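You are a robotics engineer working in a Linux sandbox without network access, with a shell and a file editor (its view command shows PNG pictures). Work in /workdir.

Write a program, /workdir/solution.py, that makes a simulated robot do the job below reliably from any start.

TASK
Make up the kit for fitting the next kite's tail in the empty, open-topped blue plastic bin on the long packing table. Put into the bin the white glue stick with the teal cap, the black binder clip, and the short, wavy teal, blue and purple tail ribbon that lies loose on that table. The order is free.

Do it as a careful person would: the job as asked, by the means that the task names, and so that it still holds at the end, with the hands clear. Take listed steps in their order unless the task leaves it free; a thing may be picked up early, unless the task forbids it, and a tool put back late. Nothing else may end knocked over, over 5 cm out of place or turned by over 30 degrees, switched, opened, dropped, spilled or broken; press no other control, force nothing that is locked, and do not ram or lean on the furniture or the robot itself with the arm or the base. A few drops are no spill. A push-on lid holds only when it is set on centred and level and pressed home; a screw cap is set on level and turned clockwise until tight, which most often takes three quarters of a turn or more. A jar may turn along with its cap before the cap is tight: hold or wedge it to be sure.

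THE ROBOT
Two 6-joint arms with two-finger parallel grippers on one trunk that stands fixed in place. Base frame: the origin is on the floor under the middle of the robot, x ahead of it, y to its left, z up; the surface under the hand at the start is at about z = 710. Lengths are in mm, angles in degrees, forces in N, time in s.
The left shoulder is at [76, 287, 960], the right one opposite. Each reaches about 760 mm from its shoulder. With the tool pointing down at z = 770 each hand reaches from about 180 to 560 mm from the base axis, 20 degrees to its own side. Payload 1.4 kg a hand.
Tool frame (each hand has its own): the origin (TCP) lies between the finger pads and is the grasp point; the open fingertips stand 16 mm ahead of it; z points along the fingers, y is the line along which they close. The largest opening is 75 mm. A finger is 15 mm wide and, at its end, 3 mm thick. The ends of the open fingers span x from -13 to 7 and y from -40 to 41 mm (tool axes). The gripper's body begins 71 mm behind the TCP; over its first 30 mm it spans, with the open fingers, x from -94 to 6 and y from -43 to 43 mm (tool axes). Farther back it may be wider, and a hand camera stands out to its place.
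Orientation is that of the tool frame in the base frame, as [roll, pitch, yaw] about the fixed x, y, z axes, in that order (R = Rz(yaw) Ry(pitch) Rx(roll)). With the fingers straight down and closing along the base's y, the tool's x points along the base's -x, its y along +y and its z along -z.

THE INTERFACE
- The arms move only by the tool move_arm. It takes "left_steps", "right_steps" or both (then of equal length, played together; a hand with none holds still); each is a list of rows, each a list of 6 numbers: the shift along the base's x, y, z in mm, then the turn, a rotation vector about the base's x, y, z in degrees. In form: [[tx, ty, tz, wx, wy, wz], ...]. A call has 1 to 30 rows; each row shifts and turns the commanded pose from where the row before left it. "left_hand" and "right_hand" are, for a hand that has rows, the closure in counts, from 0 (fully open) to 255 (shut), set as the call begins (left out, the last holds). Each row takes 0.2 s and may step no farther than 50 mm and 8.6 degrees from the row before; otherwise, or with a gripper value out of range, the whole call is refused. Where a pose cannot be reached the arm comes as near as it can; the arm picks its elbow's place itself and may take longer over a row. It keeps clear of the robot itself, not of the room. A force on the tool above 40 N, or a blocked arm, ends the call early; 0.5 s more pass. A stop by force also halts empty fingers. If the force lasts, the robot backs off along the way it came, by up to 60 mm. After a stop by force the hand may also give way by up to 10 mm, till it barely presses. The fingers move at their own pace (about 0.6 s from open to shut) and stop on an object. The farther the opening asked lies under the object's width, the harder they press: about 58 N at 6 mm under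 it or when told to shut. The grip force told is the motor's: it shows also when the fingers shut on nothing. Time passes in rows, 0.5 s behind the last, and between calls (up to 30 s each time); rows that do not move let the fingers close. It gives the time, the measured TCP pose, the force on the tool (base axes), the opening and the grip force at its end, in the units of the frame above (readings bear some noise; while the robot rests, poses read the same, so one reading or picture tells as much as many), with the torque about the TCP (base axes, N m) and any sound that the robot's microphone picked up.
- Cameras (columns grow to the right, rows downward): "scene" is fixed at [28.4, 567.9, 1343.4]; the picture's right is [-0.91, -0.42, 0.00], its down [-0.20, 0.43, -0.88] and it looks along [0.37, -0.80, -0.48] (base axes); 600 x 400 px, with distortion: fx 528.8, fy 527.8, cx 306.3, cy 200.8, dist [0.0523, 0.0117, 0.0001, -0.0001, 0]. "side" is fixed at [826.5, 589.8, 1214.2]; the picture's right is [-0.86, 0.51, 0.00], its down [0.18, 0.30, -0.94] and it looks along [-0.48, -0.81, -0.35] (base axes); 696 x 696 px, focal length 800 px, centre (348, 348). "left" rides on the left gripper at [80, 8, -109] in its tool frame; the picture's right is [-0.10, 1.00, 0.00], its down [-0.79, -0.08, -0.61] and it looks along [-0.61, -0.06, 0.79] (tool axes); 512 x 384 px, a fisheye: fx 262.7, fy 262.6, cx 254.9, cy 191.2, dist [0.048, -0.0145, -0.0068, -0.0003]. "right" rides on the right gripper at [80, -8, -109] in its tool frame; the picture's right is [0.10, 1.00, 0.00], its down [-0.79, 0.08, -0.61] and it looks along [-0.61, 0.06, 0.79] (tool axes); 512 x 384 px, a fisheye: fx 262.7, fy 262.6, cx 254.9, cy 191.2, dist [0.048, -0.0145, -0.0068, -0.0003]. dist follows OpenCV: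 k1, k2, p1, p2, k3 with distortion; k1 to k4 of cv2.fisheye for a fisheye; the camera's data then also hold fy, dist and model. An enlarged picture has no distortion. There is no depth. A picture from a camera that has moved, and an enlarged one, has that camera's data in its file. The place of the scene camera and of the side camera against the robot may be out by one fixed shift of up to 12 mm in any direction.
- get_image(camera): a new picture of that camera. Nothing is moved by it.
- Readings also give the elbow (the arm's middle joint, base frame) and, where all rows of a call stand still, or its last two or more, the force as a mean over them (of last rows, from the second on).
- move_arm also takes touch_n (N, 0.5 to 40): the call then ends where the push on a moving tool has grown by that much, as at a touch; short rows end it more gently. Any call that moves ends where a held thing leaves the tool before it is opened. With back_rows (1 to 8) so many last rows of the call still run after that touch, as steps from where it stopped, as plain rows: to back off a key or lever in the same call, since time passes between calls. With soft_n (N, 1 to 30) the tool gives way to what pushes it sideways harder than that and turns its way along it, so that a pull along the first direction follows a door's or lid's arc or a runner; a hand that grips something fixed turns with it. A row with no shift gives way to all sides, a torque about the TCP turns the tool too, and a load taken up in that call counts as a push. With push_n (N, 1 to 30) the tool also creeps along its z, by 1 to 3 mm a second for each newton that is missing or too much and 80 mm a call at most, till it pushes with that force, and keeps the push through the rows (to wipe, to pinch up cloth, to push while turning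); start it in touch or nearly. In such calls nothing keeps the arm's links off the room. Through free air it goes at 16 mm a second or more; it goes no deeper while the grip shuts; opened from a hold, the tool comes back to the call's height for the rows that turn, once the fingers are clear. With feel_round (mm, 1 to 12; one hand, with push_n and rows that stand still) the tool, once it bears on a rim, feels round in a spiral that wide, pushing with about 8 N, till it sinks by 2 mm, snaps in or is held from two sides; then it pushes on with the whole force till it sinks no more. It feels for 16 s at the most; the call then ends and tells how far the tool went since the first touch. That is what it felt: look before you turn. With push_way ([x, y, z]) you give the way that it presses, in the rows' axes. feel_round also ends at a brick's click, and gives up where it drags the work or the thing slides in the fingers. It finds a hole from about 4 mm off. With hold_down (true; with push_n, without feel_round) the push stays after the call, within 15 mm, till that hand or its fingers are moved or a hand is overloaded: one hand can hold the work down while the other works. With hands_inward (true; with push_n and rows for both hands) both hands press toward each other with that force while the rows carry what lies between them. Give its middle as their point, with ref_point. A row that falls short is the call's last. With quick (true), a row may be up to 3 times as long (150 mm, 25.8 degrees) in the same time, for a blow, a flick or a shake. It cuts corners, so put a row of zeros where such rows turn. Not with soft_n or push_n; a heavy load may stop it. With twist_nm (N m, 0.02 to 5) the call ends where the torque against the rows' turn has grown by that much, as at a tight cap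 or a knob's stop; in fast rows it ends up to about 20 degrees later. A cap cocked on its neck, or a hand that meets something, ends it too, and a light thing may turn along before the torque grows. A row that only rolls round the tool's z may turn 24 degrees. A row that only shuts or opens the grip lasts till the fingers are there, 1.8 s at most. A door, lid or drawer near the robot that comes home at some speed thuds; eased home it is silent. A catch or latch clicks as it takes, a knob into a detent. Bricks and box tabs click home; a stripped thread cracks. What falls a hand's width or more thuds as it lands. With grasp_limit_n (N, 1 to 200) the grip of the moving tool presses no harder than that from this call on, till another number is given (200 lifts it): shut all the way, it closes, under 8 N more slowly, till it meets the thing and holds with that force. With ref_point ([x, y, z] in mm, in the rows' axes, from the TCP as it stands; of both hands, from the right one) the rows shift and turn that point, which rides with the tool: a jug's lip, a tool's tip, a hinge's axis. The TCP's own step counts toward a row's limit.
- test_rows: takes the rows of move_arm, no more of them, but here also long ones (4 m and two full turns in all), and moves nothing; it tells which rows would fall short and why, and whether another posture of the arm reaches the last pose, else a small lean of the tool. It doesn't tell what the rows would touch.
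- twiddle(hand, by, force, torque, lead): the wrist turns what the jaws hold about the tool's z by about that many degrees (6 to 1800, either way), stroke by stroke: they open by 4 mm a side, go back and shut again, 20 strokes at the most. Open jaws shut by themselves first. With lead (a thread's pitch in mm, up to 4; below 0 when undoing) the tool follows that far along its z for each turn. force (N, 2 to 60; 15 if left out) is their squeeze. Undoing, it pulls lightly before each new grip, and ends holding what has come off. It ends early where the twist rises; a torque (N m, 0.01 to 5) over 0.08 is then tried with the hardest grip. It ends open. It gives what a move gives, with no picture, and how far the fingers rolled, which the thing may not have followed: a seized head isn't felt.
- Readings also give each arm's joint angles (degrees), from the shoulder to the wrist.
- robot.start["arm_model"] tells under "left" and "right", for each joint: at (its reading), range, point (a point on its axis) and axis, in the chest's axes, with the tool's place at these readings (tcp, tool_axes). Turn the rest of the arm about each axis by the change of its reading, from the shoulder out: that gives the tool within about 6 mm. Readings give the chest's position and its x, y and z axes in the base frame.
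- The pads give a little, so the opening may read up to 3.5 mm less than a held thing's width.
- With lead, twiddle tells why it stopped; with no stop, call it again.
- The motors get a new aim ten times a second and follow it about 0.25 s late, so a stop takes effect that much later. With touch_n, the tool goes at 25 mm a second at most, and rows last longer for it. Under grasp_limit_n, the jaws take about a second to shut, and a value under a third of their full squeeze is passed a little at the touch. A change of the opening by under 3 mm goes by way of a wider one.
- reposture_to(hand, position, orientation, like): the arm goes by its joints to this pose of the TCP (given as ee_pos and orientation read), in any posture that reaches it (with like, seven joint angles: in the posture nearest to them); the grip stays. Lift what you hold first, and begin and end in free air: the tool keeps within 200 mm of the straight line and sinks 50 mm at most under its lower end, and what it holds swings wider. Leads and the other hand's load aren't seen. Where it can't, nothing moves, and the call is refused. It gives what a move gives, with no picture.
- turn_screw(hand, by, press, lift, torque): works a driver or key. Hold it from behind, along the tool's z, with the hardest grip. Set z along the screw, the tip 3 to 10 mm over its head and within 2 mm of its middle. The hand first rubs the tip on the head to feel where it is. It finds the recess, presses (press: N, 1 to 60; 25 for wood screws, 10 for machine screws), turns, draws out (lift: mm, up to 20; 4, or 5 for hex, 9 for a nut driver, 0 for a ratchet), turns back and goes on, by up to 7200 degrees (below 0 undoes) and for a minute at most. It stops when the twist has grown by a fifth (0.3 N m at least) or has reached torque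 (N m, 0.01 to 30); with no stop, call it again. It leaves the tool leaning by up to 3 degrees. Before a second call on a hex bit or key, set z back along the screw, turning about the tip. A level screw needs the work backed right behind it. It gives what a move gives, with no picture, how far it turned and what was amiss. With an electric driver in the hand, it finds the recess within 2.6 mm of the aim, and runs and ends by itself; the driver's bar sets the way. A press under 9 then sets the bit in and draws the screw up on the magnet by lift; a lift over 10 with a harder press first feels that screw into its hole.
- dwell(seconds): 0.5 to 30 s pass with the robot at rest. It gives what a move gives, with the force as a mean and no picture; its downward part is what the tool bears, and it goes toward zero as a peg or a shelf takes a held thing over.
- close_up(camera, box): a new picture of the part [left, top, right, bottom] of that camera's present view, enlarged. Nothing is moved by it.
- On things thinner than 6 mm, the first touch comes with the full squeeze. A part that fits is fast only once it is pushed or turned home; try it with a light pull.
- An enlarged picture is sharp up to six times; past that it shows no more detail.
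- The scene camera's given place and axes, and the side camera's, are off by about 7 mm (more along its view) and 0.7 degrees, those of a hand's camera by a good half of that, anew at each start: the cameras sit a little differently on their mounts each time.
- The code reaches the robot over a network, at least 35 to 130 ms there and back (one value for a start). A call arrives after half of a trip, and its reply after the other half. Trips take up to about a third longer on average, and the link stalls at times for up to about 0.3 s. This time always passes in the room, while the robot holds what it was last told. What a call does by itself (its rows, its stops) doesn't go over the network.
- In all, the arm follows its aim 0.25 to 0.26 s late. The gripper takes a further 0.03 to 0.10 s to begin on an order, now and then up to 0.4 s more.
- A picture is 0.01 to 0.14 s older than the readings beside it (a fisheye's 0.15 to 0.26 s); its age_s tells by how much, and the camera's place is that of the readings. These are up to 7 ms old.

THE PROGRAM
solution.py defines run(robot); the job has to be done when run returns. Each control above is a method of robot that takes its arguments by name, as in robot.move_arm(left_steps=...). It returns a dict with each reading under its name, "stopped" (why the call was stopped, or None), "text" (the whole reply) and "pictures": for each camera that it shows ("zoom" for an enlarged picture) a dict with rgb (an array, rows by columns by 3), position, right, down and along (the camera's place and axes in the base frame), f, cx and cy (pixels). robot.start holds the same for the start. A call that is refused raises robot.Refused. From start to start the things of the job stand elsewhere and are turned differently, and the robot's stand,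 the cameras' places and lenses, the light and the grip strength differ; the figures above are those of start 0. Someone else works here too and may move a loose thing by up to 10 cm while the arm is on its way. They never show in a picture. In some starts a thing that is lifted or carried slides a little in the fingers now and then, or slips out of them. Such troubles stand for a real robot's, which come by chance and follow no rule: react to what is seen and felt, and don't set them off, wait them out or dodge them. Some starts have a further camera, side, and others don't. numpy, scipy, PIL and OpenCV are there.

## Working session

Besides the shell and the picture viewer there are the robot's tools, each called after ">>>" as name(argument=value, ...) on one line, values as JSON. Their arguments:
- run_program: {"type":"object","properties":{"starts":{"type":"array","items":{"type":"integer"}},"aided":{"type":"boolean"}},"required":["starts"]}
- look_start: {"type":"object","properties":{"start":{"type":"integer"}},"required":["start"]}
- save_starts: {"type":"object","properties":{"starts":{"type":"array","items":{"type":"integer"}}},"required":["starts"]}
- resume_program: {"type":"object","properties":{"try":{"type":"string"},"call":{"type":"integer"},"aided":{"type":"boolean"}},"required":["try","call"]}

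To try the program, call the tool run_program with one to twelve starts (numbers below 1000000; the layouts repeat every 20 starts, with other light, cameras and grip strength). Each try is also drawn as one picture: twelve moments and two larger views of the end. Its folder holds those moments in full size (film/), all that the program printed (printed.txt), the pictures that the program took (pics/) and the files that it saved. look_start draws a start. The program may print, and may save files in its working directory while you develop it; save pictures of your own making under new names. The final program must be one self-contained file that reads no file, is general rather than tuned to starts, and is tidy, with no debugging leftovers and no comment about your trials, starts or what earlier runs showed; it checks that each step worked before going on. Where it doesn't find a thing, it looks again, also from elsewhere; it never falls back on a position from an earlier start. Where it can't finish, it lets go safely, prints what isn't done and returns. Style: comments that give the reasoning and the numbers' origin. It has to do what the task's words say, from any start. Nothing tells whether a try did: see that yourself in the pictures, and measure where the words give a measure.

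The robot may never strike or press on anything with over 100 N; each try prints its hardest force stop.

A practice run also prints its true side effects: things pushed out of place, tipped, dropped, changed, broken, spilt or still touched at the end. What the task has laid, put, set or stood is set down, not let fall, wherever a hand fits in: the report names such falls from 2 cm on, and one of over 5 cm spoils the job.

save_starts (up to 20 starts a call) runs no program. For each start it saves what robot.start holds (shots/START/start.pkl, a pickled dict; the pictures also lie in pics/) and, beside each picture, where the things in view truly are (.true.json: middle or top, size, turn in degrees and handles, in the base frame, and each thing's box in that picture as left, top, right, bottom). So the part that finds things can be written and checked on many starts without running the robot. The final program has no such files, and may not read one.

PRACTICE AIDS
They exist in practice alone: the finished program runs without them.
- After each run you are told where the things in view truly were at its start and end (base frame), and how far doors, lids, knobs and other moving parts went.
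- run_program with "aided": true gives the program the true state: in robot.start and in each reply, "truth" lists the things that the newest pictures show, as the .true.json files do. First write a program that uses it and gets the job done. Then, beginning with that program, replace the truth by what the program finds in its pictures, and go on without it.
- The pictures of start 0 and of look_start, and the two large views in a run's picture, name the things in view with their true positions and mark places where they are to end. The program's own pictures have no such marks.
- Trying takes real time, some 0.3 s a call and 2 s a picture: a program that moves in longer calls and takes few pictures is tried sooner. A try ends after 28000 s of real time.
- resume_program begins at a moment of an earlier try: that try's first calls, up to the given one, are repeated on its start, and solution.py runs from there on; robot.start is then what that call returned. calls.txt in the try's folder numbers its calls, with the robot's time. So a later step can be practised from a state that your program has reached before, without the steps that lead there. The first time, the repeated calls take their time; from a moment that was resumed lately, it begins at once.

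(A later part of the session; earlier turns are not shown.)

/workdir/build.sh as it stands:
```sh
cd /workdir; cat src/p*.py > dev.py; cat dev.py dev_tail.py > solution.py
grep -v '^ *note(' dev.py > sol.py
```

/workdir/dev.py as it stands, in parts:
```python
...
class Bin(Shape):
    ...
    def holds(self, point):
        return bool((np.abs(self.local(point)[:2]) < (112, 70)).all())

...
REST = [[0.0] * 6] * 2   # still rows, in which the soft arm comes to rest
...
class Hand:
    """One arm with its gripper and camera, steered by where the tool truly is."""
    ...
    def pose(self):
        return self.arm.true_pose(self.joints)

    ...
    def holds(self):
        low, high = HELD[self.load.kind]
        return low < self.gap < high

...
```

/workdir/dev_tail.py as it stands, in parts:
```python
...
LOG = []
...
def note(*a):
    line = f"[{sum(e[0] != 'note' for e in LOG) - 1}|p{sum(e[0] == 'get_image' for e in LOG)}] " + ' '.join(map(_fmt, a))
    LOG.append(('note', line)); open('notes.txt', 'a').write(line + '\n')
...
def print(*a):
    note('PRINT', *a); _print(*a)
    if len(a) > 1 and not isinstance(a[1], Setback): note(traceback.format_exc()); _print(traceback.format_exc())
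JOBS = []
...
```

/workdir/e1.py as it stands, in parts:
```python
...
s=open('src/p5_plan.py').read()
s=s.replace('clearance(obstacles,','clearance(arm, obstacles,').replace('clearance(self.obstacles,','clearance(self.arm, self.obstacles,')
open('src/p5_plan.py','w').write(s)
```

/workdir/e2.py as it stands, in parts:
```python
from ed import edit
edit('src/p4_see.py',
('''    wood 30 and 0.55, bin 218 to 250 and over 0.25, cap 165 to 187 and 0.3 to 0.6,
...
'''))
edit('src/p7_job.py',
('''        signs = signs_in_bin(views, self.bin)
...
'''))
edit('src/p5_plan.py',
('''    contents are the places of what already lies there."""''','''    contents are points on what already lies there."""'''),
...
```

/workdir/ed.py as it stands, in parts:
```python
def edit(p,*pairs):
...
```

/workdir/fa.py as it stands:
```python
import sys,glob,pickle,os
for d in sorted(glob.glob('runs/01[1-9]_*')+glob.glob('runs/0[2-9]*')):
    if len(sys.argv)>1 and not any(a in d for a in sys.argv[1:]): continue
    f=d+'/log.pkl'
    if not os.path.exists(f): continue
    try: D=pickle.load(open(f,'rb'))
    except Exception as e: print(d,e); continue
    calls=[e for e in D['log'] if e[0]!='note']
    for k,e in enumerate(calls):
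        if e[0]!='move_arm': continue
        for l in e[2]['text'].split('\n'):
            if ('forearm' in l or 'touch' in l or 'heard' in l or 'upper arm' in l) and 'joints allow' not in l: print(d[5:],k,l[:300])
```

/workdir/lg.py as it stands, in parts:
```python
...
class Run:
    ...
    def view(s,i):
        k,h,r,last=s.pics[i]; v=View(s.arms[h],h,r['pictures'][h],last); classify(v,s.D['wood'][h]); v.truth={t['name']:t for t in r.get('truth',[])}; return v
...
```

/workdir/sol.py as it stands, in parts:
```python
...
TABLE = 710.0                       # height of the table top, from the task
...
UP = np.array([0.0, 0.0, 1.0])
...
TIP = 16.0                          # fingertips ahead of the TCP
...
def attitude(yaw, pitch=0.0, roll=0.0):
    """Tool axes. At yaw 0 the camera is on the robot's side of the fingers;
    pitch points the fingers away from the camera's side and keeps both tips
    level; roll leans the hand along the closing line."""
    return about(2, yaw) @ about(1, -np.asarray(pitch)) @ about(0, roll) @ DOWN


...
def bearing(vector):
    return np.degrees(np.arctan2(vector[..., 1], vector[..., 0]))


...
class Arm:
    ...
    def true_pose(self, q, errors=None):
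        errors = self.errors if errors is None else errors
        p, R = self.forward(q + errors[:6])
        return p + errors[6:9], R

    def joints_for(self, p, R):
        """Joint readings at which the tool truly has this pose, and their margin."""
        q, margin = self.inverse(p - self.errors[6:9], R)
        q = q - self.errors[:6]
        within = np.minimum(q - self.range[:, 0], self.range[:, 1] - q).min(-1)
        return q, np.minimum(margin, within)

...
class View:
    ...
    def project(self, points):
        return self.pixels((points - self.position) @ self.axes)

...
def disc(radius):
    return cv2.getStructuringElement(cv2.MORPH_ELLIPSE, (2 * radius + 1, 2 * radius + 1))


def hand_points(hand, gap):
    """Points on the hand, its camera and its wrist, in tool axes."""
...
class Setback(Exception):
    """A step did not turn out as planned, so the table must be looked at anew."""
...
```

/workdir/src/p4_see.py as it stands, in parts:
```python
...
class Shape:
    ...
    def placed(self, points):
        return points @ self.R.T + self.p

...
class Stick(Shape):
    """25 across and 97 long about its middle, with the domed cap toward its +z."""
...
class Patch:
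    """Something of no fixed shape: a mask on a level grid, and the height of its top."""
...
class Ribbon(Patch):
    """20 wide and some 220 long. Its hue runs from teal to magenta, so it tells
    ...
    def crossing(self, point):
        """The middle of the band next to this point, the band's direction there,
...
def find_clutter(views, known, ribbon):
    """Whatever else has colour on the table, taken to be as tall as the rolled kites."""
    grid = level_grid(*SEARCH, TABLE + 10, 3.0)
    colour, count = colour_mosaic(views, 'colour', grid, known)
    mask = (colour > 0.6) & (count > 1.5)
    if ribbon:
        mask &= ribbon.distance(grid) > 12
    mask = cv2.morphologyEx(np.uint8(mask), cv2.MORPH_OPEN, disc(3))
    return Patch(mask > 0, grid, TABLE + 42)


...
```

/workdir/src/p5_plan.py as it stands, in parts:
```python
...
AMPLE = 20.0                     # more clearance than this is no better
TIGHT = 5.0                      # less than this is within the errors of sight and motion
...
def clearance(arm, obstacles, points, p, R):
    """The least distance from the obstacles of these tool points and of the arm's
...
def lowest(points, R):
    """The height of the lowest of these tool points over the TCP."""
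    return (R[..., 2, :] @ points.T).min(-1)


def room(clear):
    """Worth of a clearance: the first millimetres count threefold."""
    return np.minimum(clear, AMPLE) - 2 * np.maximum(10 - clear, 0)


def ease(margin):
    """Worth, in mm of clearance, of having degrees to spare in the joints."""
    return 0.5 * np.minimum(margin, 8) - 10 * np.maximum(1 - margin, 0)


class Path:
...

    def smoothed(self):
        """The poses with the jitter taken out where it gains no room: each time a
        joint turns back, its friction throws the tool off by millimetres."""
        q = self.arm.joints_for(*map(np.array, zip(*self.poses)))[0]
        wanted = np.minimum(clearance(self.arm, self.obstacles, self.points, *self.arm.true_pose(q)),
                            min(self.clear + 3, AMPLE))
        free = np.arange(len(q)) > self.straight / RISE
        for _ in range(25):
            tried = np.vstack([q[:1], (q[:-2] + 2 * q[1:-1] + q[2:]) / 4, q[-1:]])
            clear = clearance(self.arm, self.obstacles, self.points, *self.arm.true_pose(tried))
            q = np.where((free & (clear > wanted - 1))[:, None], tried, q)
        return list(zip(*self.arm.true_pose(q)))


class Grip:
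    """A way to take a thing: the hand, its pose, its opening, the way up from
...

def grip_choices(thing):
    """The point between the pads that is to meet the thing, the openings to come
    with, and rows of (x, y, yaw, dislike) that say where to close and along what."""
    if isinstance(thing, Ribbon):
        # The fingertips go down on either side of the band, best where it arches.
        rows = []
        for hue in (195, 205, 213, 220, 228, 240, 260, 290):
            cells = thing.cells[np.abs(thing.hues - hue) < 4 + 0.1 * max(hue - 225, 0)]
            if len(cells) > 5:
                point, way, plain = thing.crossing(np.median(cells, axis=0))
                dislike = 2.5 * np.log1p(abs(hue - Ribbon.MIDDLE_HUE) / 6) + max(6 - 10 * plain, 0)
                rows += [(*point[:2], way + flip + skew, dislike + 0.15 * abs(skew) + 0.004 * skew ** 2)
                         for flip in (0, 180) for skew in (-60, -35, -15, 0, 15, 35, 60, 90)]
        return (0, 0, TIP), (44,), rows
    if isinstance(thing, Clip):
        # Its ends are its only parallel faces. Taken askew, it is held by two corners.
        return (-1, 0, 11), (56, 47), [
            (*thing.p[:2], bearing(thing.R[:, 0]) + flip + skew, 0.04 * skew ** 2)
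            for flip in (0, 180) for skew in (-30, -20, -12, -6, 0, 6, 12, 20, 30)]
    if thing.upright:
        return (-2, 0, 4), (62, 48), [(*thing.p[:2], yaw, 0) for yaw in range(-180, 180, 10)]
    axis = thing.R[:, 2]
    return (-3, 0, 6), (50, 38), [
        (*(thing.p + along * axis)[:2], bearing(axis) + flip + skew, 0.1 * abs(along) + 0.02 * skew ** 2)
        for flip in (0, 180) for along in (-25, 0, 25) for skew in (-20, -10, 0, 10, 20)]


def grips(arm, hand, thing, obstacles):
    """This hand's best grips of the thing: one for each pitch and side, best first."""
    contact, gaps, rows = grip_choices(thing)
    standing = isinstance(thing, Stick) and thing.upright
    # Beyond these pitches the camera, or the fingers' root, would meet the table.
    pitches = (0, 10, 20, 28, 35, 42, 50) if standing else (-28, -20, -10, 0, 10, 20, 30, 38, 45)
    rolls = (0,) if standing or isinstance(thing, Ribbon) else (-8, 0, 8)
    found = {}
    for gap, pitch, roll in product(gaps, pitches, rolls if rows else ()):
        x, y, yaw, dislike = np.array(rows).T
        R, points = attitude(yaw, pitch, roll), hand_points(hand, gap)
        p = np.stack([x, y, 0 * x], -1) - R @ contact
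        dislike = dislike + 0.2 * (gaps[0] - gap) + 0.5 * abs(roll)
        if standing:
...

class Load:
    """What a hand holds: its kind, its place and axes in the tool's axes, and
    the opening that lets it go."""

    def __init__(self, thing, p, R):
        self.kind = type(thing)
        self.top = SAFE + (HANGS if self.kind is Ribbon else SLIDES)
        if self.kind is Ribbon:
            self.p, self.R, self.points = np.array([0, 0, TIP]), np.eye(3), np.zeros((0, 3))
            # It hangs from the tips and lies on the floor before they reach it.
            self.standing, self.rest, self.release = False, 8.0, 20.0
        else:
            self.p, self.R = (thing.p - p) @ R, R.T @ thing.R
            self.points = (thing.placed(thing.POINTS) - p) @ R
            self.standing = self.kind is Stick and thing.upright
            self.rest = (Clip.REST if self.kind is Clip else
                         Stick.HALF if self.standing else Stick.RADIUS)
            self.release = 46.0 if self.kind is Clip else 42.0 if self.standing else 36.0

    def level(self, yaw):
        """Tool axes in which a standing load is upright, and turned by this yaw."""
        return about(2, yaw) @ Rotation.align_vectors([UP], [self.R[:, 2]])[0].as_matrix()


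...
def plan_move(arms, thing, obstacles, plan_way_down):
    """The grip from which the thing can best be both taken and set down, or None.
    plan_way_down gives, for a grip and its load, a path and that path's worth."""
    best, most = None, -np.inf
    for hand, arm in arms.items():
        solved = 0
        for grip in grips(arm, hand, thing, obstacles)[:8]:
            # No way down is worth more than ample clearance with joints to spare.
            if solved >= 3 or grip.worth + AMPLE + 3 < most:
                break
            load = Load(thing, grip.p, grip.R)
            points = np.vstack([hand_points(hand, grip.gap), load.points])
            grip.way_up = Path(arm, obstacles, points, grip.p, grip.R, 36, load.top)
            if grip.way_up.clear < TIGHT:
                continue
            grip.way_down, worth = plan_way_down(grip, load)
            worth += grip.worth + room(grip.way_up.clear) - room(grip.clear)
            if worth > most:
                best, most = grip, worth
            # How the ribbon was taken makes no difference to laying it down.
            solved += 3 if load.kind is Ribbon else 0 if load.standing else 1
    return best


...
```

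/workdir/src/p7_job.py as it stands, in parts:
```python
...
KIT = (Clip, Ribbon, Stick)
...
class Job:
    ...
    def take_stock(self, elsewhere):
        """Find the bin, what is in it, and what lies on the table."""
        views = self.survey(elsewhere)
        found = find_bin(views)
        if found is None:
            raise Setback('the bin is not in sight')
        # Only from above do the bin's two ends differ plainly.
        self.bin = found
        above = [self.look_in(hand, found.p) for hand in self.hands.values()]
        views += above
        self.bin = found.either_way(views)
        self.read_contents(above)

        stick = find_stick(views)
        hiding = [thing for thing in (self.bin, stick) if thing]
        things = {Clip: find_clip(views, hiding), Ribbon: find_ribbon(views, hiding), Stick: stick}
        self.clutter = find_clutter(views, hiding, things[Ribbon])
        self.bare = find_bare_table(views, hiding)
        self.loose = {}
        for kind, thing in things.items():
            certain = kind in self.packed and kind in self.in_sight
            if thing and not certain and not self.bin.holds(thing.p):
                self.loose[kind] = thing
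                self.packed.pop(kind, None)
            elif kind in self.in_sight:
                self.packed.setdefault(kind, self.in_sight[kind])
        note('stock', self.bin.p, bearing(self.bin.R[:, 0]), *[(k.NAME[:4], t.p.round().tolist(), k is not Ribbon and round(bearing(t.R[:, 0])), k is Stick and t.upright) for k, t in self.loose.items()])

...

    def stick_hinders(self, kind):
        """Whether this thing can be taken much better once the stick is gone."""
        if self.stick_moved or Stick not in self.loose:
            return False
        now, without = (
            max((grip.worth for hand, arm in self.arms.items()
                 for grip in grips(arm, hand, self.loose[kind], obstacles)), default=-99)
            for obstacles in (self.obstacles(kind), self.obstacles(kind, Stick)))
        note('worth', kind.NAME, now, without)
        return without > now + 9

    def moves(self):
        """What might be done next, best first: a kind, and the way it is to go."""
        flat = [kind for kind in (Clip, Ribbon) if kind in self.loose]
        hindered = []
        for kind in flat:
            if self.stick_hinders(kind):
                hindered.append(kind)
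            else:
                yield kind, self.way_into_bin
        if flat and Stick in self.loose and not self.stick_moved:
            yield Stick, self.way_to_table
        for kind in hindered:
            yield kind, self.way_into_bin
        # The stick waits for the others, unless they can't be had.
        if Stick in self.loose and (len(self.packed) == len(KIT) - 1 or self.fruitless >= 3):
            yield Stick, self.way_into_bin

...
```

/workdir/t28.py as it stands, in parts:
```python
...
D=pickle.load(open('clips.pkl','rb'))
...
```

```bash
cd /workdir; cat > t42.py <<'E'
from lg import *
import re
tiles=[]
for tag,k in (('013_start42',19),('014_start62',19),('014_start51',15),('014_start54',15),('014_start48',15),('017_start41',30),('017_start49',15),('014_start44',15)):
    r=Run(tag); v=r.view(k); p,R=v.arm.true_pose(v.q); g=p+R@(-1,0,11); px=v.project(np.array([g[0],g[1],716.])).astype(int)
    im=np.pad(v.rgb,((80,80),(80,80),(0,0)))[px[1]+80-58:px[1]+80+32,px[0]+80-45:px[0]+80+45]
    tiles.append(cv2.resize(np.uint8(255*(im[...,::-1]/255.)**0.6),None,fx=4,fy=4,interpolation=cv2.INTER_CUBIC))
cv2.imwrite('view/s.png',np.vstack([np.hstack(tiles[i:i+4]) for i in range(0,len(tiles),4)]))
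E
python3 t42.py; python3 - <<'E'
import json,glob
f=sorted(glob.glob('/workdir/shots/3/pics/*true.json'))[0]; D=json.load(open(f)); print([t for t in (D if isinstance(D,list) else D.get('things',D)) if 'clip' in str(t)])
E
```

```text
[{'name': 'binder clip', 'centre': [354.0, -12.0, 718.0], 'size': [32.0, 53.0, 17.0], 'yaw': 96.0, 'tilt': 0, 'foot_top_z': [710.0, 727.0], 'box': [155, 102, 178, 134]}]
```

View /workdir/view/s.png

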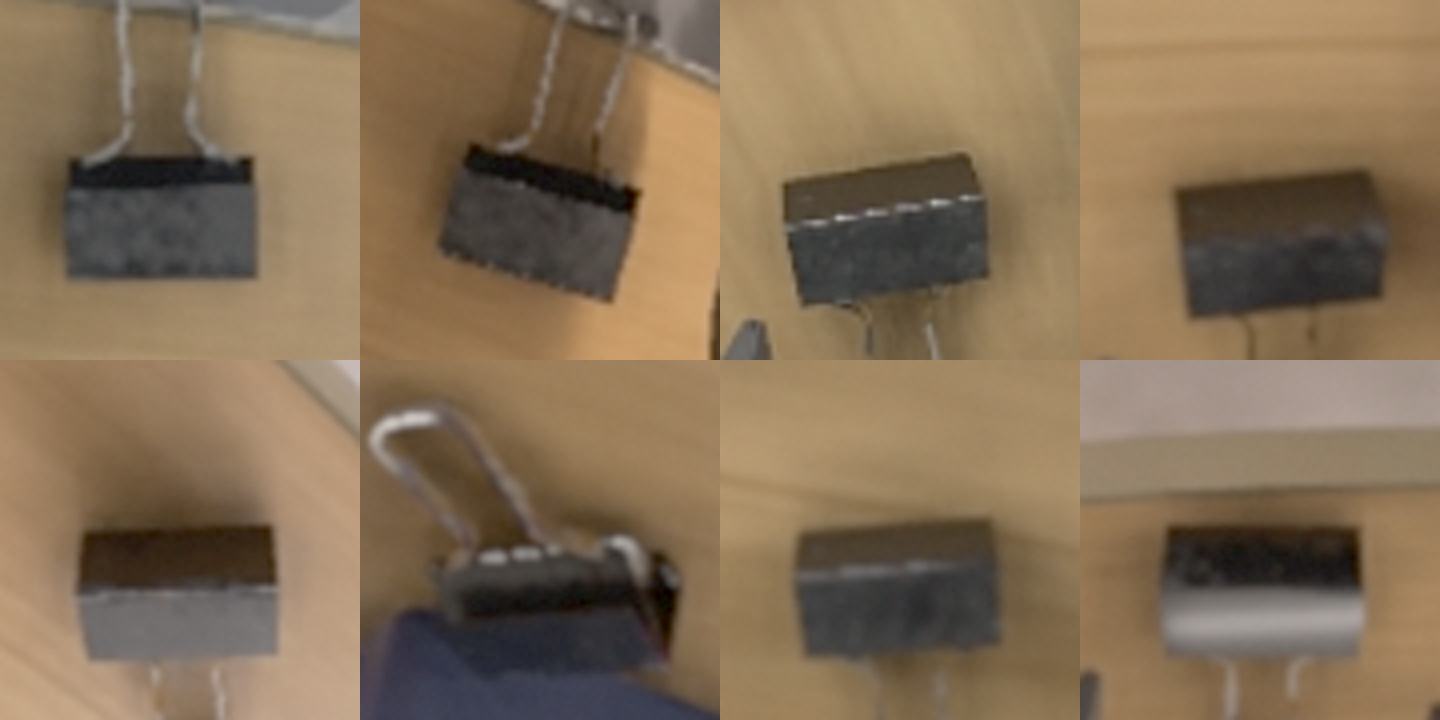

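```bash
cd /workdir; cat > e3.py <<'E'
from ed import edit
s=open('src/p5_plan.py').read()
a=s.index('def grip_choices(thing):'); b=s.index('class Load:')
s=s[:a]+'''def grip_choices(thing):
    """The sorts of grip that the thing allows. Each has the point between the pads
    that is to meet the thing, the openings to come with, and rows of (x, y, yaw,
    dislike) that say where to close and along what. Dislike is in mm of clearance."""
    def across(point, way, skews, dislike, per_square):
        return [(*point[:2], way + flip + sign * skew, dislike + per_square * skew ** 2)
                for flip in (0, 180) for skew in skews for sign in (-1, 1) if skew or sign > 0]

    if isinstance(thing, Ribbon):
        # The fingertips go down on either side of the band, best where it arches.
        rows = []
        for hue in (195, 205, 213, 220, 228, 240, 260, 290):
            cells = thing.cells[np.abs(thing.hues - hue) < 4 + 0.1 * max(hue - 225, 0)]
            if len(cells) > 5:
                point, way, plain = thing.crossing(np.median(cells, axis=0))
                dislike = 2.5 * np.log1p(abs(hue - Ribbon.MIDDLE_HUE) / 6) + max(6 - 10 * plain, 0)
                rows += across(point, way, (0, 15, 35, 60, 90), dislike, 0.007)
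        return [((0, 0, TIP), (44,), rows)] if rows else []
    if isinstance(thing, Clip):
        # Its ends are its only parallel faces; taken far askew, it squirts away.
        # Where they can't be reached, the handles, 14 across, will do.
        way, handles = bearing(thing.R[:, 0]), thing.placed(np.array([32, 0, 0]))
        return [((-1, 0, 11), (56, 47, 41), across(thing.p, way, (0, 6, 12, 18), 0, 0.05)),
                ((-1, 0, 13), (36, 28), across(handles, way, (0, 10, 20, 30), 14, 0.015))]
    if thing.upright:
        return [((-2, 0, 4), (62, 48), across(thing.p, 0, range(0, 91, 10), 0, 0))]
    axis = thing.R[:, 2]
    return [((-3, 0, 6), (50, 38, 33),
             [row for along in (-32, -16, 0, 16, 32) for row in
              across(thing.p + along * axis, bearing(axis), (0, 10, 20), 0.12 * abs(along), 0.02)])]


def grips(arm, hand, thing, obstacles):
    """This hand's best grips of the thing: one for each pitch and side, best first.
    One that all but brushes something is left in, as the last resort."""
    standing = isinstance(thing, Stick) and thing.upright
    # Beyond these pitches the camera, or the fingers' root, would meet the table.
    pitches = (0, 10, 20, 28, 35, 42, 50) if standing else (-28, -20, -10, 0, 10, 20, 30, 38, 45)
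    rolls = (0,) if standing or isinstance(thing, Ribbon) else (-8, 0, 8)
    sorts = [(contact, gap, 0.25 * (gaps[0] - gap), np.array(rows).T)
             for contact, gaps, rows in grip_choices(thing) for gap in gaps]
    found = {}
    for (contact, gap, narrow, (x, y, yaw, dislike)), pitch, roll in product(sorts, pitches, rolls):
        R, points = attitude(yaw, pitch, roll), hand_points(hand, gap)
        p = np.stack([x, y, 0 * x], -1) - R @ contact
        dislike = dislike + narrow + 0.5 * abs(roll)
        if standing:
            # By the cap, 20 under its top: deep enough to slide a little.
            p[:, 2] += thing.p[2] + Stick.HALF - 20
        else:
            # The tips graze the table for the ribbon and just clear it otherwise.
            p[:, 2] = (TABLE + (0 if isinstance(thing, Ribbon) else 2)
                       - lowest(points[points[:, 2] > 0], R))
            dislike += 0.08 * abs(pitch - 5) + 0.5 * max(pitch - 25, 0)
        margin = arm.joints_for(p, R)[1]
        clear = np.min([clearance(arm, obstacles, points, p + rise * UP, R)
                        for rise in (0, 20, 40)], 0)
        worth = room(clear) + ease(margin) - dislike - arm.dislike(p, R)
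        for k in np.nonzero((margin > 1) & (clear > 0))[0]:
            kind = pitch, standing or np.cos(np.radians(yaw[k] - yaw[0])) > 0
            if kind not in found or worth[k] > found[kind].worth:
                found[kind] = Grip(hand, p[k], R[k], gap, worth[k], clear[k])
    return sorted(found.values(), key=lambda grip: -grip.worth)


'''+s[b:]
open('src/p5_plan.py','w').write(s)
edit('src/p5_plan.py',("            if grip.way_up.clear < TIGHT:\n","            if grip.way_up.clear <= 0:\n"),
("""        wanted = np.minimum(clearance(self.arm, self.obstacles, self.points, *self.arm.true_pose(q)),
                            min(self.clear + 3, AMPLE))
""","""        wanted = np.minimum(self.clearances(q), min(self.clear + 3, AMPLE))
"""),
("""            clear = clearance(self.arm, self.obstacles, self.points, *self.arm.true_pose(tried))
            q = np.where((free & (clear > wanted - 1))[:, None], tried, q)
""","""            q = np.where((free & (self.clearances(tried) > wanted - 1))[:, None], tried, q)
"""),
("""    def smoothed(self):""","""    def clearances(self, q):
        return clearance(self.arm, self.obstacles, self.points, *self.arm.true_pose(q))

    def smoothed(self):"""))
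edit('src/p4_see.py',("""    mask = cv2.morphologyEx(np.uint8(mask), cv2.MORPH_OPEN, disc(3))
    return Patch(mask > 0, grid, TABLE + 42)""","""    mask = cv2.morphologyEx(np.uint8(mask), cv2.MORPH_OPEN, disc(3))
    # Parts of their print have the colour of wood and would leave holes.
    return Patch(cv2.morphologyEx(mask, cv2.MORPH_CLOSE, disc(10)) > 0, grid, TABLE + 42)"""))
edit('src/p7_job.py',(("    def stick_hinders(self, kind):","        if flat and Stick in self.loose and not self.stick_moved:"),
'''    def hindered(self, kind):
        """Whether this thing could be taken much better if the other two were gone."""
        now, alone = (
            max((grip.worth for hand, arm in self.arms.items()
                 for grip in grips(arm, hand, self.loose[kind], obstacles)), default=-99)
            for obstacles in (self.obstacles(kind), self.obstacles(*KIT)))
        note('worth', kind.NAME, now, alone)
        return alone > now + 9 or now < 0

    def moves(self):
        """What might be done next, best first: a kind, and the way it is to go."""
        flat = [kind for kind in (Clip, Ribbon) if kind in self.loose]
        hindered = []
        for kind in flat:
            if self.hindered(kind):
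                hindered.append(kind)
            else:
                yield kind, self.way_into_bin
'''))
E
cat ed.py; python3 e3.py; sed -n '/def hindered/,/def pick_up/p' src/p7_job.py
```

```text
def edit(p,*pairs):
    s=open(p).read()
    for a,b in pairs:
        if isinstance(a,tuple):
            i=s.index(a[0]); j=s.index(a[1],i) if a[1] else len(s); s=s[:i]+b+s[j:]
        else:
            assert s.count(a)==1,(p,a,s.count(a)); s=s.replace(a,b)
    open(p,'w').write(s)
    def hindered(self, kind):
        """Whether this thing could be taken much better if the other two were gone."""
        now, alone = (
            max((grip.worth for hand, arm in self.arms.items()
                 for grip in grips(arm, hand, self.loose[kind], obstacles)), default=-99)
            for obstacles in (self.obstacles(kind), self.obstacles(*KIT)))
        note('worth', kind.NAME, now, alone)
        return alone > now + 9 or now < 0

    def moves(self):
        """What might be done next, best first: a kind, and the way it is to go."""
        flat = [kind for kind in (Clip, Ribbon) if kind in self.loose]
        hindered = []
        for kind in flat:
            if self.hindered(kind):
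                hindered.append(kind)
            else:
                yield kind, self.way_into_bin
        if flat and Stick in self.loose and not self.stick_moved:
            yield Stick, self.way_to_table
        for kind in hindered:
            yield kind, self.way_into_bin
        # The stick waits for the others, unless they can't be had.
        if Stick in self.loose and (len(self.packed) == len(KIT) - 1 or self.fruitless >= 3):
            yield Stick, self.way_into_bin

    def pick_up(self, hand, thing, grip):
```

```bash
cd /workdir; sed -i 's/        return alone > now + 9 or now < 0/        return alone > now + 9/' src/p7_job.py; sh build.sh; cat > mk_fault.py <<'E'
# builds solution.py = dev build + forced troubles:  python3 mk_fault.py start:Kind:when[:h] ...
import sys,pickle,glob
F={}
for a in sys.argv[1:]:
    n,kind,when,*extra=a.split(':'); d=sorted(glob.glob(f'runs/01[234]_start{n}'))[-1]
    S=pickle.load(open(d+'/log.pkl','rb'))['log'][0][2]; F[tuple(round(float(v),1) for v in S['pictures']['scene']['position'])]=(kind,when,extra)
assert len(F)==len(sys.argv)-1
open('solution.py','w').write(open('dev.py').read()+open('dev_tail.py').read()+f'''
FAULTS={F!r}
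DONE=[]
def fault():
    return FAULTS.get(tuple(round(float(v),1) for v in LOG[0][2]['pictures']['scene']['position']),(None,None,[]))
_choices=grip_choices
def grip_choices(thing):
    c=_choices(thing)
    return c[1:] if isinstance(thing,Clip) and 'h' in fault()[2] else c
_play=Hand.play
def _play2(s,rows,**k):
    kind,when,_=fault()
    if s.load and s.load.kind.__name__==kind and not DONE and not k:
        z=s.pose[0][2]-s.grip.p[2]; inside=JOBS[-1].bin.holds(s.pose[0])
        fire={{'low':z>30,'mid':z>90,'top':not s.trail and z>90,'bin':inside and len(s.trail)>1,'way':not s.trail and len(rows)>8}}[when]
        if fire:
            DONE.append(1)
            if when=='way':
                _play(s,rows[:len(rows)//2]); rows=rows[len(rows)//2:]
            _play(s,REST*2,**{{s.name+'_hand':int(255*(1-(s.gap+8)/75))}}); _play(s,REST,**{{s.name+'_hand':255}}); note('FAULT',kind,when,s.pose[0])
    return _play(s,rows,**k)
Hand.play=_play2
''')
print(F)
E
python3 mk_fault.py 41:Clip:top 43:Ribbon:top:h 47:Stick:low:h 49:Stick:top:h 45:Stick:mid:h 54:Clip:mid
```

```text
{(480.9, 632.3, 1322.0): ('Clip', 'top', []), (615.6, -457.5, 1559.4): ('Ribbon', 'top', ['h']), (555.5, 559.3, 1418.8): ('Stick', 'low', ['h']), (545.1, 503.3, 1425.9): ('Stick', 'top', ['h']), (487.1, 566.8, 1519.1): ('Stick', 'mid', ['h']), (947.1, 269.1, 1333.7): ('Clip', 'mid', [])}
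```

>>> run_program(starts=[41,43,47,49,45,54], aided=true)

```text
start 41: the program ran to its end; ended at 805 s after 410 calls; force stops 0; side effects: none; picture: runs/018_start41/film.png
truly, at the start (base frame, mm): glue stick middle [301.0, -31.0, 758.0], turned -37.0 degrees; bin marked TAILS middle [600.0, -83.0, 772.0], turned 81.0 degrees; binder clip middle [392.0, -148.0, 718.0], turned 146.0 degrees; curled ribbon middle [422.0, -11.0, 714.0]; kite rod middle [545.0, 174.0, 711.0]
truly, at the end (base frame, mm): glue stick middle [590.0, -48.0, 762.0], turned -14.0 degrees; bin marked TAILS middle [600.0, -83.0, 772.0], turned 81.0 degrees; binder clip middle [614.0, -114.0, 722.0], turned 175.0 degrees; curled ribbon middle [617.0, -124.0, 719.0]; kite rod middle [497.0, 376.0, 711.0]; crumpled tissue middle [388.0, 612.0, 717.0]; long rainbow tail middle [496.0, 290.0, 695.0]; kite rod middle [541.0, 421.0, 711.0]
truly, parts that move: tape reel turns from 0 (shut) to 360 (open) degrees: 0 at the start, 0 to 0 on the way, 0 at the end
Setback: the binder clip has slipped
Setback: the right arm was stopped: stopped in row 1 (right hand): the held thing left the tool; the commanded pose is now the measured one
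Done: the binder clip, the ribbon and the glue stick are in the bin.

start 43: the program ran to its end; ended at 1151 s after 553 calls; force stops 0; side effects: spare tail on the floor; picture: runs/018_start43/film.png
truly, at the start (base frame, mm): glue stick middle [339.0, 145.0, 758.0], turned 145.0 degrees; bin marked TAILS middle [604.0, 34.0, 773.0], turned 93.0 degrees; binder clip middle [354.0, -12.0, 718.0], turned 96.0 degrees; curled ribbon middle [422.0, 89.0, 714.0]; packed kite middle [658.0, -305.0, 746.0]; packed kite middle [644.0, -246.0, 746.0]; packed kite middle [648.0, -305.0, 722.0], turned 90.0 degrees; kite rod middle [553.0, -510.0, 711.0]; packed kite middle [675.0, -304.0, 738.0], turned 90.0 degrees; packed kite middle [649.0, -187.0, 730.0], turned 90.0 degrees; packed kite middle [688.0, -247.0, 738.0], turned 90.0 degrees; packed kite middle [684.0, -187.0, 746.0]; packed kite middle [645.0, -131.0, 746.0]; packed kite middle [642.0, -130.0, 722.0], turned 90.0 degrees; packed kite middle [649.0, -130.0, 730.0], turned 90.0 degrees; packed kite middle [683.0, -187.0, 722.0], turned 90.0 degrees
truly, at the end (base frame, mm): glue stick middle [545.0, 33.0, 763.0], turned 150.0 degrees; bin marked TAILS middle [604.0, 35.0, 773.0], turned 93.0 degrees; binder clip middle [597.0, 65.0, 723.0], turned 10.0 degrees; curled ribbon middle [242.0, 278.0, 9.0]; long rainbow tail middle [496.0, 390.0, 695.0]; kite rod middle [497.0, 476.0, 711.0]; kite rod middle [545.0, 273.0, 711.0]; kite rod middle [541.0, 520.0, 711.0]; kite rod middle [553.0, -510.0, 711.0]
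truly, parts that move: tape reel turns from 0 (shut) to 360 (open) degrees: 0 at the start, 0 to 0 on the way, 0 at the end
Setback: the ribbon has slipped
Setback: what is left is not in sight, or no way was found to take it
Setback: what is left is not in sight, or no way was found to take it
Setback: what is left is not in sight, or no way was found to take it
Setback: what is left is not in sight, or no way was found to take it
Setback: what is left is not in sight, or no way was found to take it
Setback: what is left is not in sight, or no way was found to take it
Setback: what is left is not in sight, or no way was found to take it
Setback: what is left is not in sight, or no way was found to take it
Setback: what is left is not in sight, or no way was found to take it
Not done: the ribbon is not in the bin.

start 47: the program ran to its end; ended at 612 s after 342 calls; force stops 0; side effects: none; picture: runs/018_start47/film.png
truly, at the start (base frame, mm): glue stick middle [323.0, -8.0, 758.0], turned 22.0 degrees; bin marked TAILS middle [604.0, -65.0, 773.0], turned 93.0 degrees; binder clip middle [409.0, -135.0, 718.0], turned -27.0 degrees; curled ribbon middle [422.0, -11.0, 714.0]; kite rod middle [545.0, 174.0, 711.0]
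truly, at the end (base frame, mm): glue stick middle [547.0, -65.0, 763.0], turned -122.0 degrees; bin marked TAILS middle [604.0, -65.0, 773.0], turned 93.0 degrees; binder clip middle [669.0, -42.0, 723.0], turned -75.0 degrees; curled ribbon middle [627.0, -90.0, 724.0]; kite rod middle [497.0, 376.0, 711.0]; crumpled tissue middle [388.0, 612.0, 717.0]; long rainbow tail middle [496.0, 290.0, 695.0]; kite rod middle [541.0, 421.0, 711.0]; kite rod middle [532.0, 580.0, 711.0]
truly, parts that move: tape reel turns from 0 (shut) to 360 (open) degrees: 0 at the start, 0 to 0 on the way, 0 at the end
Setback: the glue stick has slipped
Done: the binder clip, the ribbon and the glue stick are in the bin.

start 49: the program ran to its end; ended at 655 s after 342 calls; force stops 0; side effects: none; picture: runs/018_start49/film.png
truly, at the start (base frame, mm): glue stick middle [353.0, 100.0, 758.0], turned 66.0 degrees; bin marked TAILS middle [604.0, 34.0, 773.0], turned 93.0 degrees; binder clip middle [324.0, -12.0, 718.0], turned 107.0 degrees; curled ribbon middle [422.0, 89.0, 714.0]; packed kite middle [658.0, -305.0, 746.0]; packed kite middle [644.0, -246.0, 746.0]; packed kite middle [648.0, -305.0, 722.0], turned 90.0 degrees; kite rod middle [553.0, -510.0, 711.0]; packed kite middle [675.0, -304.0, 738.0], turned 90.0 degrees; packed kite middle [649.0, -187.0, 730.0], turned 90.0 degrees; packed kite middle [688.0, -247.0, 738.0], turned 90.0 degrees; packed kite middle [684.0, -187.0, 746.0]; packed kite middle [696.0, -304.0, 730.0], turned 90.0 degrees; packed kite middle [679.0, -188.0, 738.0], turned 90.0 degrees; packed kite middle [645.0, -131.0, 746.0]; packed kite middle [642.0, -130.0, 722.0], turned 90.0 degrees
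truly, at the end (base frame, mm): glue stick middle [625.0, 12.0, 763.0], turned 123.0 degrees; bin marked TAILS middle [604.0, 34.0, 773.0], turned 93.0 degrees; binder clip middle [681.0, 40.0, 723.0], turned -91.0 degrees; curled ribbon middle [634.0, 74.0, 726.0]; long rainbow tail middle [496.0, 390.0, 695.0]; kite rod middle [497.0, 476.0, 711.0]; kite rod middle [545.0, 273.0, 711.0]; kite rod middle [541.0, 520.0, 711.0]; kite rod middle [553.0, -510.0, 711.0]
truly, parts that move: tape reel turns from 0 (shut) to 360 (open) degrees: 0 at the start, 0 to 0 on the way, 0 at the end
Setback: the glue stick has slipped
Done: the binder clip, the ribbon and the glue stick are in the bin.

start 45: the program ran to its end; ended at 647 s after 341 calls; force stops 0; side effects: none; picture: runs/018_start45/film.png
truly, at the start (base frame, mm): glue stick middle [302.0, 148.0, 758.0], turned 96.0 degrees; bin marked TAILS middle [604.0, 35.0, 773.0], turned 93.0 degrees; binder clip middle [357.0, 18.0, 718.0], turned -45.0 degrees; curled ribbon middle [422.0, 89.0, 714.0]; kite rod middle [545.0, 274.0, 711.0]; long rainbow tail middle [496.0, 390.0, 695.0]
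truly, at the end (base frame, mm): glue stick middle [550.0, 46.0, 727.0], turned 75.0 degrees; bin marked TAILS middle [603.0, 35.0, 773.0], turned 93.0 degrees; binder clip middle [611.0, 71.0, 723.0], turned -2.0 degrees; curled ribbon middle [663.0, 40.0, 721.0]; long rainbow tail middle [496.0, 390.0, 695.0]; kite rod middle [497.0, 476.0, 711.0]; kite rod middle [545.0, 274.0, 711.0]; kite rod middle [541.0, 521.0, 711.0]; kite rod middle [553.0, -510.0, 711.0]
truly, parts that move: tape reel turns from 0 (shut) to 360 (open) degrees: 0 at the start, 0 to 0 on the way, 0 at the end
Setback: the glue stick has slipped
Done: the binder clip, the ribbon and the glue stick are in the bin.

start 54: the program ran to its end; ended at 875 s after 415 calls; force stops 0; side effects: none; picture: runs/018_start54/film.png
truly, at the start (base frame, mm): glue stick middle [282.0, 50.0, 758.0], turned 93.0 degrees; bin marked TAILS middle [554.0, -15.0, 773.0], turned 93.0 degrees; binder clip middle [252.0, -104.0, 718.0], turned 94.0 degrees; curled ribbon middle [372.0, 39.0, 714.0]; packed kite middle [595.0, -181.0, 746.0]; packed kite middle [599.0, -179.0, 730.0], turned 90.0 degrees; packed kite middle [592.0, -180.0, 722.0], turned 90.0 degrees; kite rod middle [495.0, 224.0, 711.0]; packed kite middle [599.0, -237.0, 730.0], turned 90.0 degrees; packed kite middle [604.0, -179.0, 714.0], turned 90.0 degrees; packed kite middle [634.0, -237.0, 746.0]; packed kite middle [595.0, -296.0, 746.0]; packed kite middle [638.0, -179.0, 738.0], turned 90.0 degrees
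truly, at the end (base frame, mm): glue stick middle [594.0, 11.0, 763.0], turned 101.0 degrees; bin marked TAILS middle [554.0, -15.0, 773.0], turned 93.0 degrees; binder clip middle [-113.0, -212.0, 51.0], turned 153.0 degrees; curled ribbon middle [566.0, -43.0, 719.0]; kite rod middle [447.0, 426.0, 711.0]; long rainbow tail middle [446.0, 340.0, 695.0]; kite rod middle [491.0, 471.0, 711.0]; crumpled tissue middle [338.0, 662.0, 717.0]; kite rod middle [495.0, 224.0, 711.0]; kite rod middle [503.0, -560.0, 711.0]; packed kite middle [608.0, -354.0, 746.0]; kite with tails middle [570.0, 429.0, 710.0]; packed kite middle [595.0, -296.0, 746.0]; packed kite middle [599.0, -354.0, 722.0], turned 90.0 degrees
truly, parts that move: tape reel turns from 0 (shut) to 360 (open) degrees: 0 at the start, 0 to 0 on the way, 0 at the end
Setback: the binder clip has slipped
Setback: what is left is not in sight, or no way was found to take it
Setback: what is left is not in sight, or no way was found to take it
Setback: what is left is not in sight, or no way was found to take it
Setback: what is left is not in sight, or no way was found to take it
Done: the binder clip, the ribbon and the glue stick are in the bin.
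```

```bash
cd /workdir; for n in 41 54; do echo == $n; cut -c1-190 runs/018_start$n/notes.txt | grep -v "worth\|shift\|refit\|] bin" | head -40; done; for n in 43 47 49 45; do echo == $n; grep "plan bind\|FAULT\|closed\|down\|plan glue" runs/018_start$n/notes.txt | cut -c1-150; done; python3 fa.py 018_
```

```text
== 41
[30|p12] calibration 0.29 1383 1681
[36|p14] in bin ('bind', 0) ('ribb', 0) ('glue', 0)
[36|p14] stock [ 610.9 -104.7  710. ] -11.28 ('bind', [410.0, -150.0, 717.0], -126, False) ('ribb', [434.0, -25.0, 714.0], False, False) ('glue', [314.0, -39.0, 758.0], 0, np.True_)
[36|p14] plan binder clip right [ 405. -154.  732.][54. 30. -8.] 47 19.39 True [ 681. -109.  745.][-9. 41.  8.] 15.55
[55|p15] closed 31.20 [2.4 1.1 1.2]
[71|p15] FAULT Clip top [ 405.7 -152.5  900.7]
[72|p15] PRINT Setback: the binder clip has slipped
[109|p29] in bin ('bind', 0) ('ribb', 0) ('glue', 0)
[109|p29] stock [ 611.8 -103.8  710. ] -11.31 ('bind', [400.0, -162.0, 717.0], -123, False) ('ribb', [435.0, -24.0, 714.0], False, False) ('glue', [315.0, -38.0, 758.0], 0, np.True_)
[109|p29] plan binder clip right [ 398. -166.  729.][63. 20.  0.] 41 12.00 True [ 678. -104.  745.][-6. 39. 11.] 16.27
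[128|p30] closed 31.20 [0.7 1.2 0.4]
[130|p30] PRINT Setback: the right arm was stopped: stopped in row 1 (right hand): the held thing left the tool; the commanded pose is now the measured one
[180|p44] in bin ('bind', 0) ('ribb', 0) ('glue', 0)
[180|p44] stock [ 611.4 -103.   710. ] -11.34 ('bind', [391.0, -157.0, 717.0], -113, False) ('ribb', [434.0, -25.0, 714.0], False, False) ('glue', [314.0, -38.0, 758.0], 0, np.True_)
[180|p44] plan binder clip right [ 391. -157.  728.][73. -0.  0.] 56 16.18 True [ 622. -126.  743.][ 84.  17. -14.] 11.70
[199|p45] closed 31.40 [0.34, -0.17, 0.69]
[231|p46] down 31.10 [0.3 0.9 1. ]
[252|p47] in bin ('bind', 113) ('ribb', 0) ('glue', 0)
[252|p47] packed binder clip [ 625.7 -121.7  733.7]
[252|p47] plan ribbon right [428. -12. 726.][61. -0.  0.] 44 23.97 True [ 621. -149.  745.][ 79.   0. -24.] 17.62
[270|p48] overlap 0.90 1.00
[276|p48] closed 1.50 [-1.   1.5  0.8]
[314|p49] down 1.50 [-2.2 -0.  -3.8]
[337|p50] in bin ('bind', 194) ('ribb', 275) ('glue', 0)
[337|p50] packed ribbon [ 625.5 -150.3  726.8]
[337|p50] plan glue stick right [312. -41. 789.][50. 35. -0.] 62 31.38 True [599. -77. 794.][74. 35.  0.] 20.28
[356|p51] closed 23.50 [-0.35, 0.24, -0.06]
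[390|p52] down 23.50 [1.3 2.  0.5]
[410|p53] in bin ('bind', 168) ('ribb', 248) ('glue', 340)
[410|p53] packed glue stick [602.  -70.7 763.9]
[410|p53] PRINT Done: the binder clip, the ribbon and the glue stick are in the bin.
[410|p53] cpu 161.35
== 54
[30|p12] calibration 0.33 1434 1161
[36|p14] in bin ('bind', 0) ('ribb', 0) ('glue', 0)
[36|p14] stock [568.6 -22.  710. ] 2.62 ('bind', [280.0, -107.0, 717.0], -171, False) ('ribb', [386.0, 34.0, 714.0], False, False) ('glue', [298.0, 48.0, 758.0], 0, np.True_)
[36|p14] plan binder clip left [ 283. -107.  729.][-171.   10.    0.] 41 18.00 True [562.  19. 743.][-89.   2.  22.] 16.48
[56|p15] closed 31.00 [-0.96, 0.69, 0.45]
[66|p15] FAULT Clip mid [ 286.2 -109.6  825.3]
[73|p15] PRINT Setback: the binder clip has slipped
[111|p29] in bin ('bind', 0) ('ribb', 0) ('glue', 0)
[111|p29] stock [568.7 -22.  710. ] 2.36 ('ribb', [386.0, 34.0, 714.0], False, False) ('glue', [298.0, 47.0, 758.0], 0, np.True_)
[111|p29] plan ribbon right [377.  45. 726.][65. -0.  0.] 44 17.89 True [560. -66. 739.][ 92.  -0. -16.] 16.82
[129|p30] overlap 0.91 1.00
[138|p30] closed 1.60 [-0.6  1.9  0.7]
[175|p31] down 1.60 [-2.4 -0.7 -0.4]
[197|p32] in bin ('bind', 0) ('ribb', 261) ('glue', 0)
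[197|p32] packed ribbon [562.  -66.5 722.7]
[197|p32] PRINT Setback: what is left is not in sight, or no way was found to take it
[233|p46] in bin ('bind', 6) ('ribb', 342) ('glue', 0)
[233|p46] stock [569.  -22.2 710. ] 2.59 ('glue', [298.0, 49.0, 758.0], 0, np.True_)
[233|p46] PRINT Setback: what is left is not in sight, or no way was found to take it
[269|p60] in bin ('bind', 0) ('ribb', 372) ('glue', 0)
[269|p60] stock [569.3 -21.1 710. ] 2.72 ('glue', [298.0, 48.0, 758.0], 0, np.True_)
[269|p60] PRINT Setback: what is left is not in sight, or no way was found to take it
[305|p74] in bin ('bind', 0) ('ribb', 389) ('glue', 0)
[305|p74] stock [570.5 -21.9 710. ] 2.78 ('glue', [298.0, 48.0, 758.0], 0, np.True_)
[305|p74] plan glue stick right [296.  45. 789.][60. 42.  0.] 62 36.21 True [603.  -2. 794.][70. 42.  0.] 19.96
[324|p75] closed 23.70 [-0.55, -0.07, 0.01]
[358|p76] down 23.70 [ 2.3  2.1 -1.2]
[379|p77] in bin ('bind', 15) ('ribb', 301) ('glue', 323)
[379|p77] packed glue stick [608.    4.6 762.3]
[379|p77] PRINT Setback: what is left is not in sight, or no way was found to take it
[415|p91] in bin ('bind', 65) ('ribb', 336) ('glue', 439)
[415|p91] stock [569.7 -22.2 710. ] 2.46
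[415|p91] PRINT Done: the binder clip, the ribbon and the glue stick are in the bin.
[415|p91] cpu 141.36
== 43
[36|p14] plan binder clip left [329. -13. 729.][ 2. 10. -0.] 36 24.22 True [587.  76. 744.][-87.   1.  22.] 17.07
[55|p15] closed 13.20 [0.6, 0.12, -0.28]
[87|p16] down 13.20 [-0.7 -0.5  1. ]
[132|p18] closed 1.30 [-2.   2.2 -2.3]
[151|p18] FAULT Ribbon top [406.8  97.9 930.7]
[297|p74] plan glue stick left [331. 146. 790.][ 0. 20.  0.] 62 24.07 True [538.  34. 795.][ 5. 20.  0.] 21.59
[316|p75] closed 23.40 [0.69, 0.21, -0.27]
[349|p76] down 23.40 [ 0.2 -0.5 -1.7]
== 47
[36|p14] plan binder clip right [ 422. -128.  729.][76. 30.  0.] 36 19.47 True [679. -39. 750.][ 6. 52. 14.] 17.40
[56|p15] closed 13.00 [-2.  -0.6 -1.3]
[88|p16] down 13.00 [-0.75, 0.7, -0.07]
[132|p18] closed 1.20 [0.01, 0.2, -0.92]
[170|p19] down 1.20 [-0.22, 0.56, -0.18]
[192|p20] plan glue stick right [327.  -7. 790.][ 0. 20.  0.] 62 22.40 True [550. -63. 795.][ 2. 20.  0.] 20.03
[211|p21] closed 23.40 [0.12, -0.04, -0.51]
[216|p21] FAULT Stick low [326.7  -6.2 826.6]
[265|p35] plan glue stick right [332. -10. 790.][150.  20.   0.] 62 44.40 True [550. -66. 795.][ 6. 20. -0.] 20.38
[287|p36] closed 23.50 [1.1 1.1 0.7]
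[322|p37] down 23.50 [ 0.5  1.2 -0.9]
== 49
[36|p14] plan binder clip left [312. -10. 728.][-159.   -0.    0.] 36 33.32 True [678.  57. 760.][-4. 51.  7.] 17.05
[56|p15] closed 13.20 [-0.2, 0.74, -0.76]
[89|p16] down 13.10 [ 1.3 -0.3 -0. ]
[134|p18] closed 1.30 [ 0.6 -0.3 -2.3]
[173|p19] down 1.20 [-1.2 -0.2 -1.5]
[195|p20] plan glue stick left [349. 111. 789.][-30.  42.   0.] 62 30.98 True [625.  32. 794.][-62.  42.  -0.] 20.02
[214|p21] closed 23.50 [0.11, 0.51, 0.23]
[230|p21] FAULT Stick top [351.4 108.5 958. ]
[270|p35] plan glue stick left [355. 111. 789.][-120.   42.    0.] 62 55.80 True [626.  32. 794.][-62.  42.   0.] 19.83
[289|p36] closed 23.60 [-2.   1.6 -2.3]
[321|p37] down 23.50 [-0.1 -0.5 -4.2]
== 45
[36|p14] plan binder clip left [359.  36. 728.][-132.   -0.    0.] 36 19.60 True [595.  84. 742.][-87.   1.  19.] 16.43
[55|p15] closed 13.20 [-0.3  1.4 -1.6]
[88|p16] down 13.20 [-0.8  1.4 -2.5]
[135|p18] closed 1.60 [-0.6  0.7 -2.6]
[173|p19] down 1.60 [0.7 0.5 1.1]
[196|p20] plan glue stick right [289. 150. 790.][60. 28.  0.] 62 34.28 True [538.  36. 795.][ 5. 28.  0.] 19.95
[215|p21] closed 23.70 [ 0.  -0.1 -2.3]
[225|p21] FAULT Stick mid [290.6 154.5 890. ]
[269|p35] plan glue stick left [308. 102. 729.][-71.  10.   0.] 50 62.57 True [541.  53. 745.][-6. 17.  4.] 12.17
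[288|p36] closed 23.80 [0.06, 0.69, -0.9]
[321|p37] down 23.80 [1.1 0.3 1.3]
018_start41 70 heard: thud
018_start45 224 heard: thud
018_start49 229 heard: thud
018_start54 65 heard: thud, thud
```

```bash
cd /workdir; python3 - <<'E'
from ed import edit
edit('src/p5_plan.py',("0.25 * (gaps[0] - gap), np.array(rows).T)","0.04 * (gaps[0] - gap) ** 2, np.array(rows).T)"))
edit('src/p7_job.py',("""            elif kind in self.in_sight:
                self.packed.setdefault(kind, self.in_sight[kind])
""","""            elif kind in self.in_sight and Stick not in self.packed:
                # It has fallen in. Later, the stick's shaded side could pass for the clip.
                self.packed.setdefault(kind, self.in_sight[kind])
"""))
s=open('mk_fault.py').read()
s=s.replace("'way':not s.trail","'moved':False,'way':not s.trail").replace("Hand.play=_play2\n","""Hand.play=_play2
_look=Hand.look
def _look2(s):
    kind,when,_=fault()
    if s.load and when=='moved' and s.load.kind.__name__==kind and not DONE:
        DONE.append(1); raise Setback('FAULT: pretending that the bin has moved')
    return _look(s)
Hand.look=_look2
""")
open('mk_fault.py','w').write(s)
E
sh build.sh; python3 mk_fault.py 44:Clip:moved 48:Ribbon:moved 52:Stick:moved 51:Ribbon:low 46:Ribbon:low 62:Clip:low
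```

```text
{(204.0, 627.0, 1357.0): ('Clip', 'moved', []), (640.0, 580.1, 1361.0): ('Ribbon', 'moved', []), (561.3, -982.3, 1532.0): ('Stick', 'moved', []), (260.4, -626.8, 1406.4): ('Ribbon', 'low', []), (907.9, 248.6, 1419.9): ('Ribbon', 'low', []), (457.3, -578.4, 1452.5): ('Clip', 'low', [])}
```

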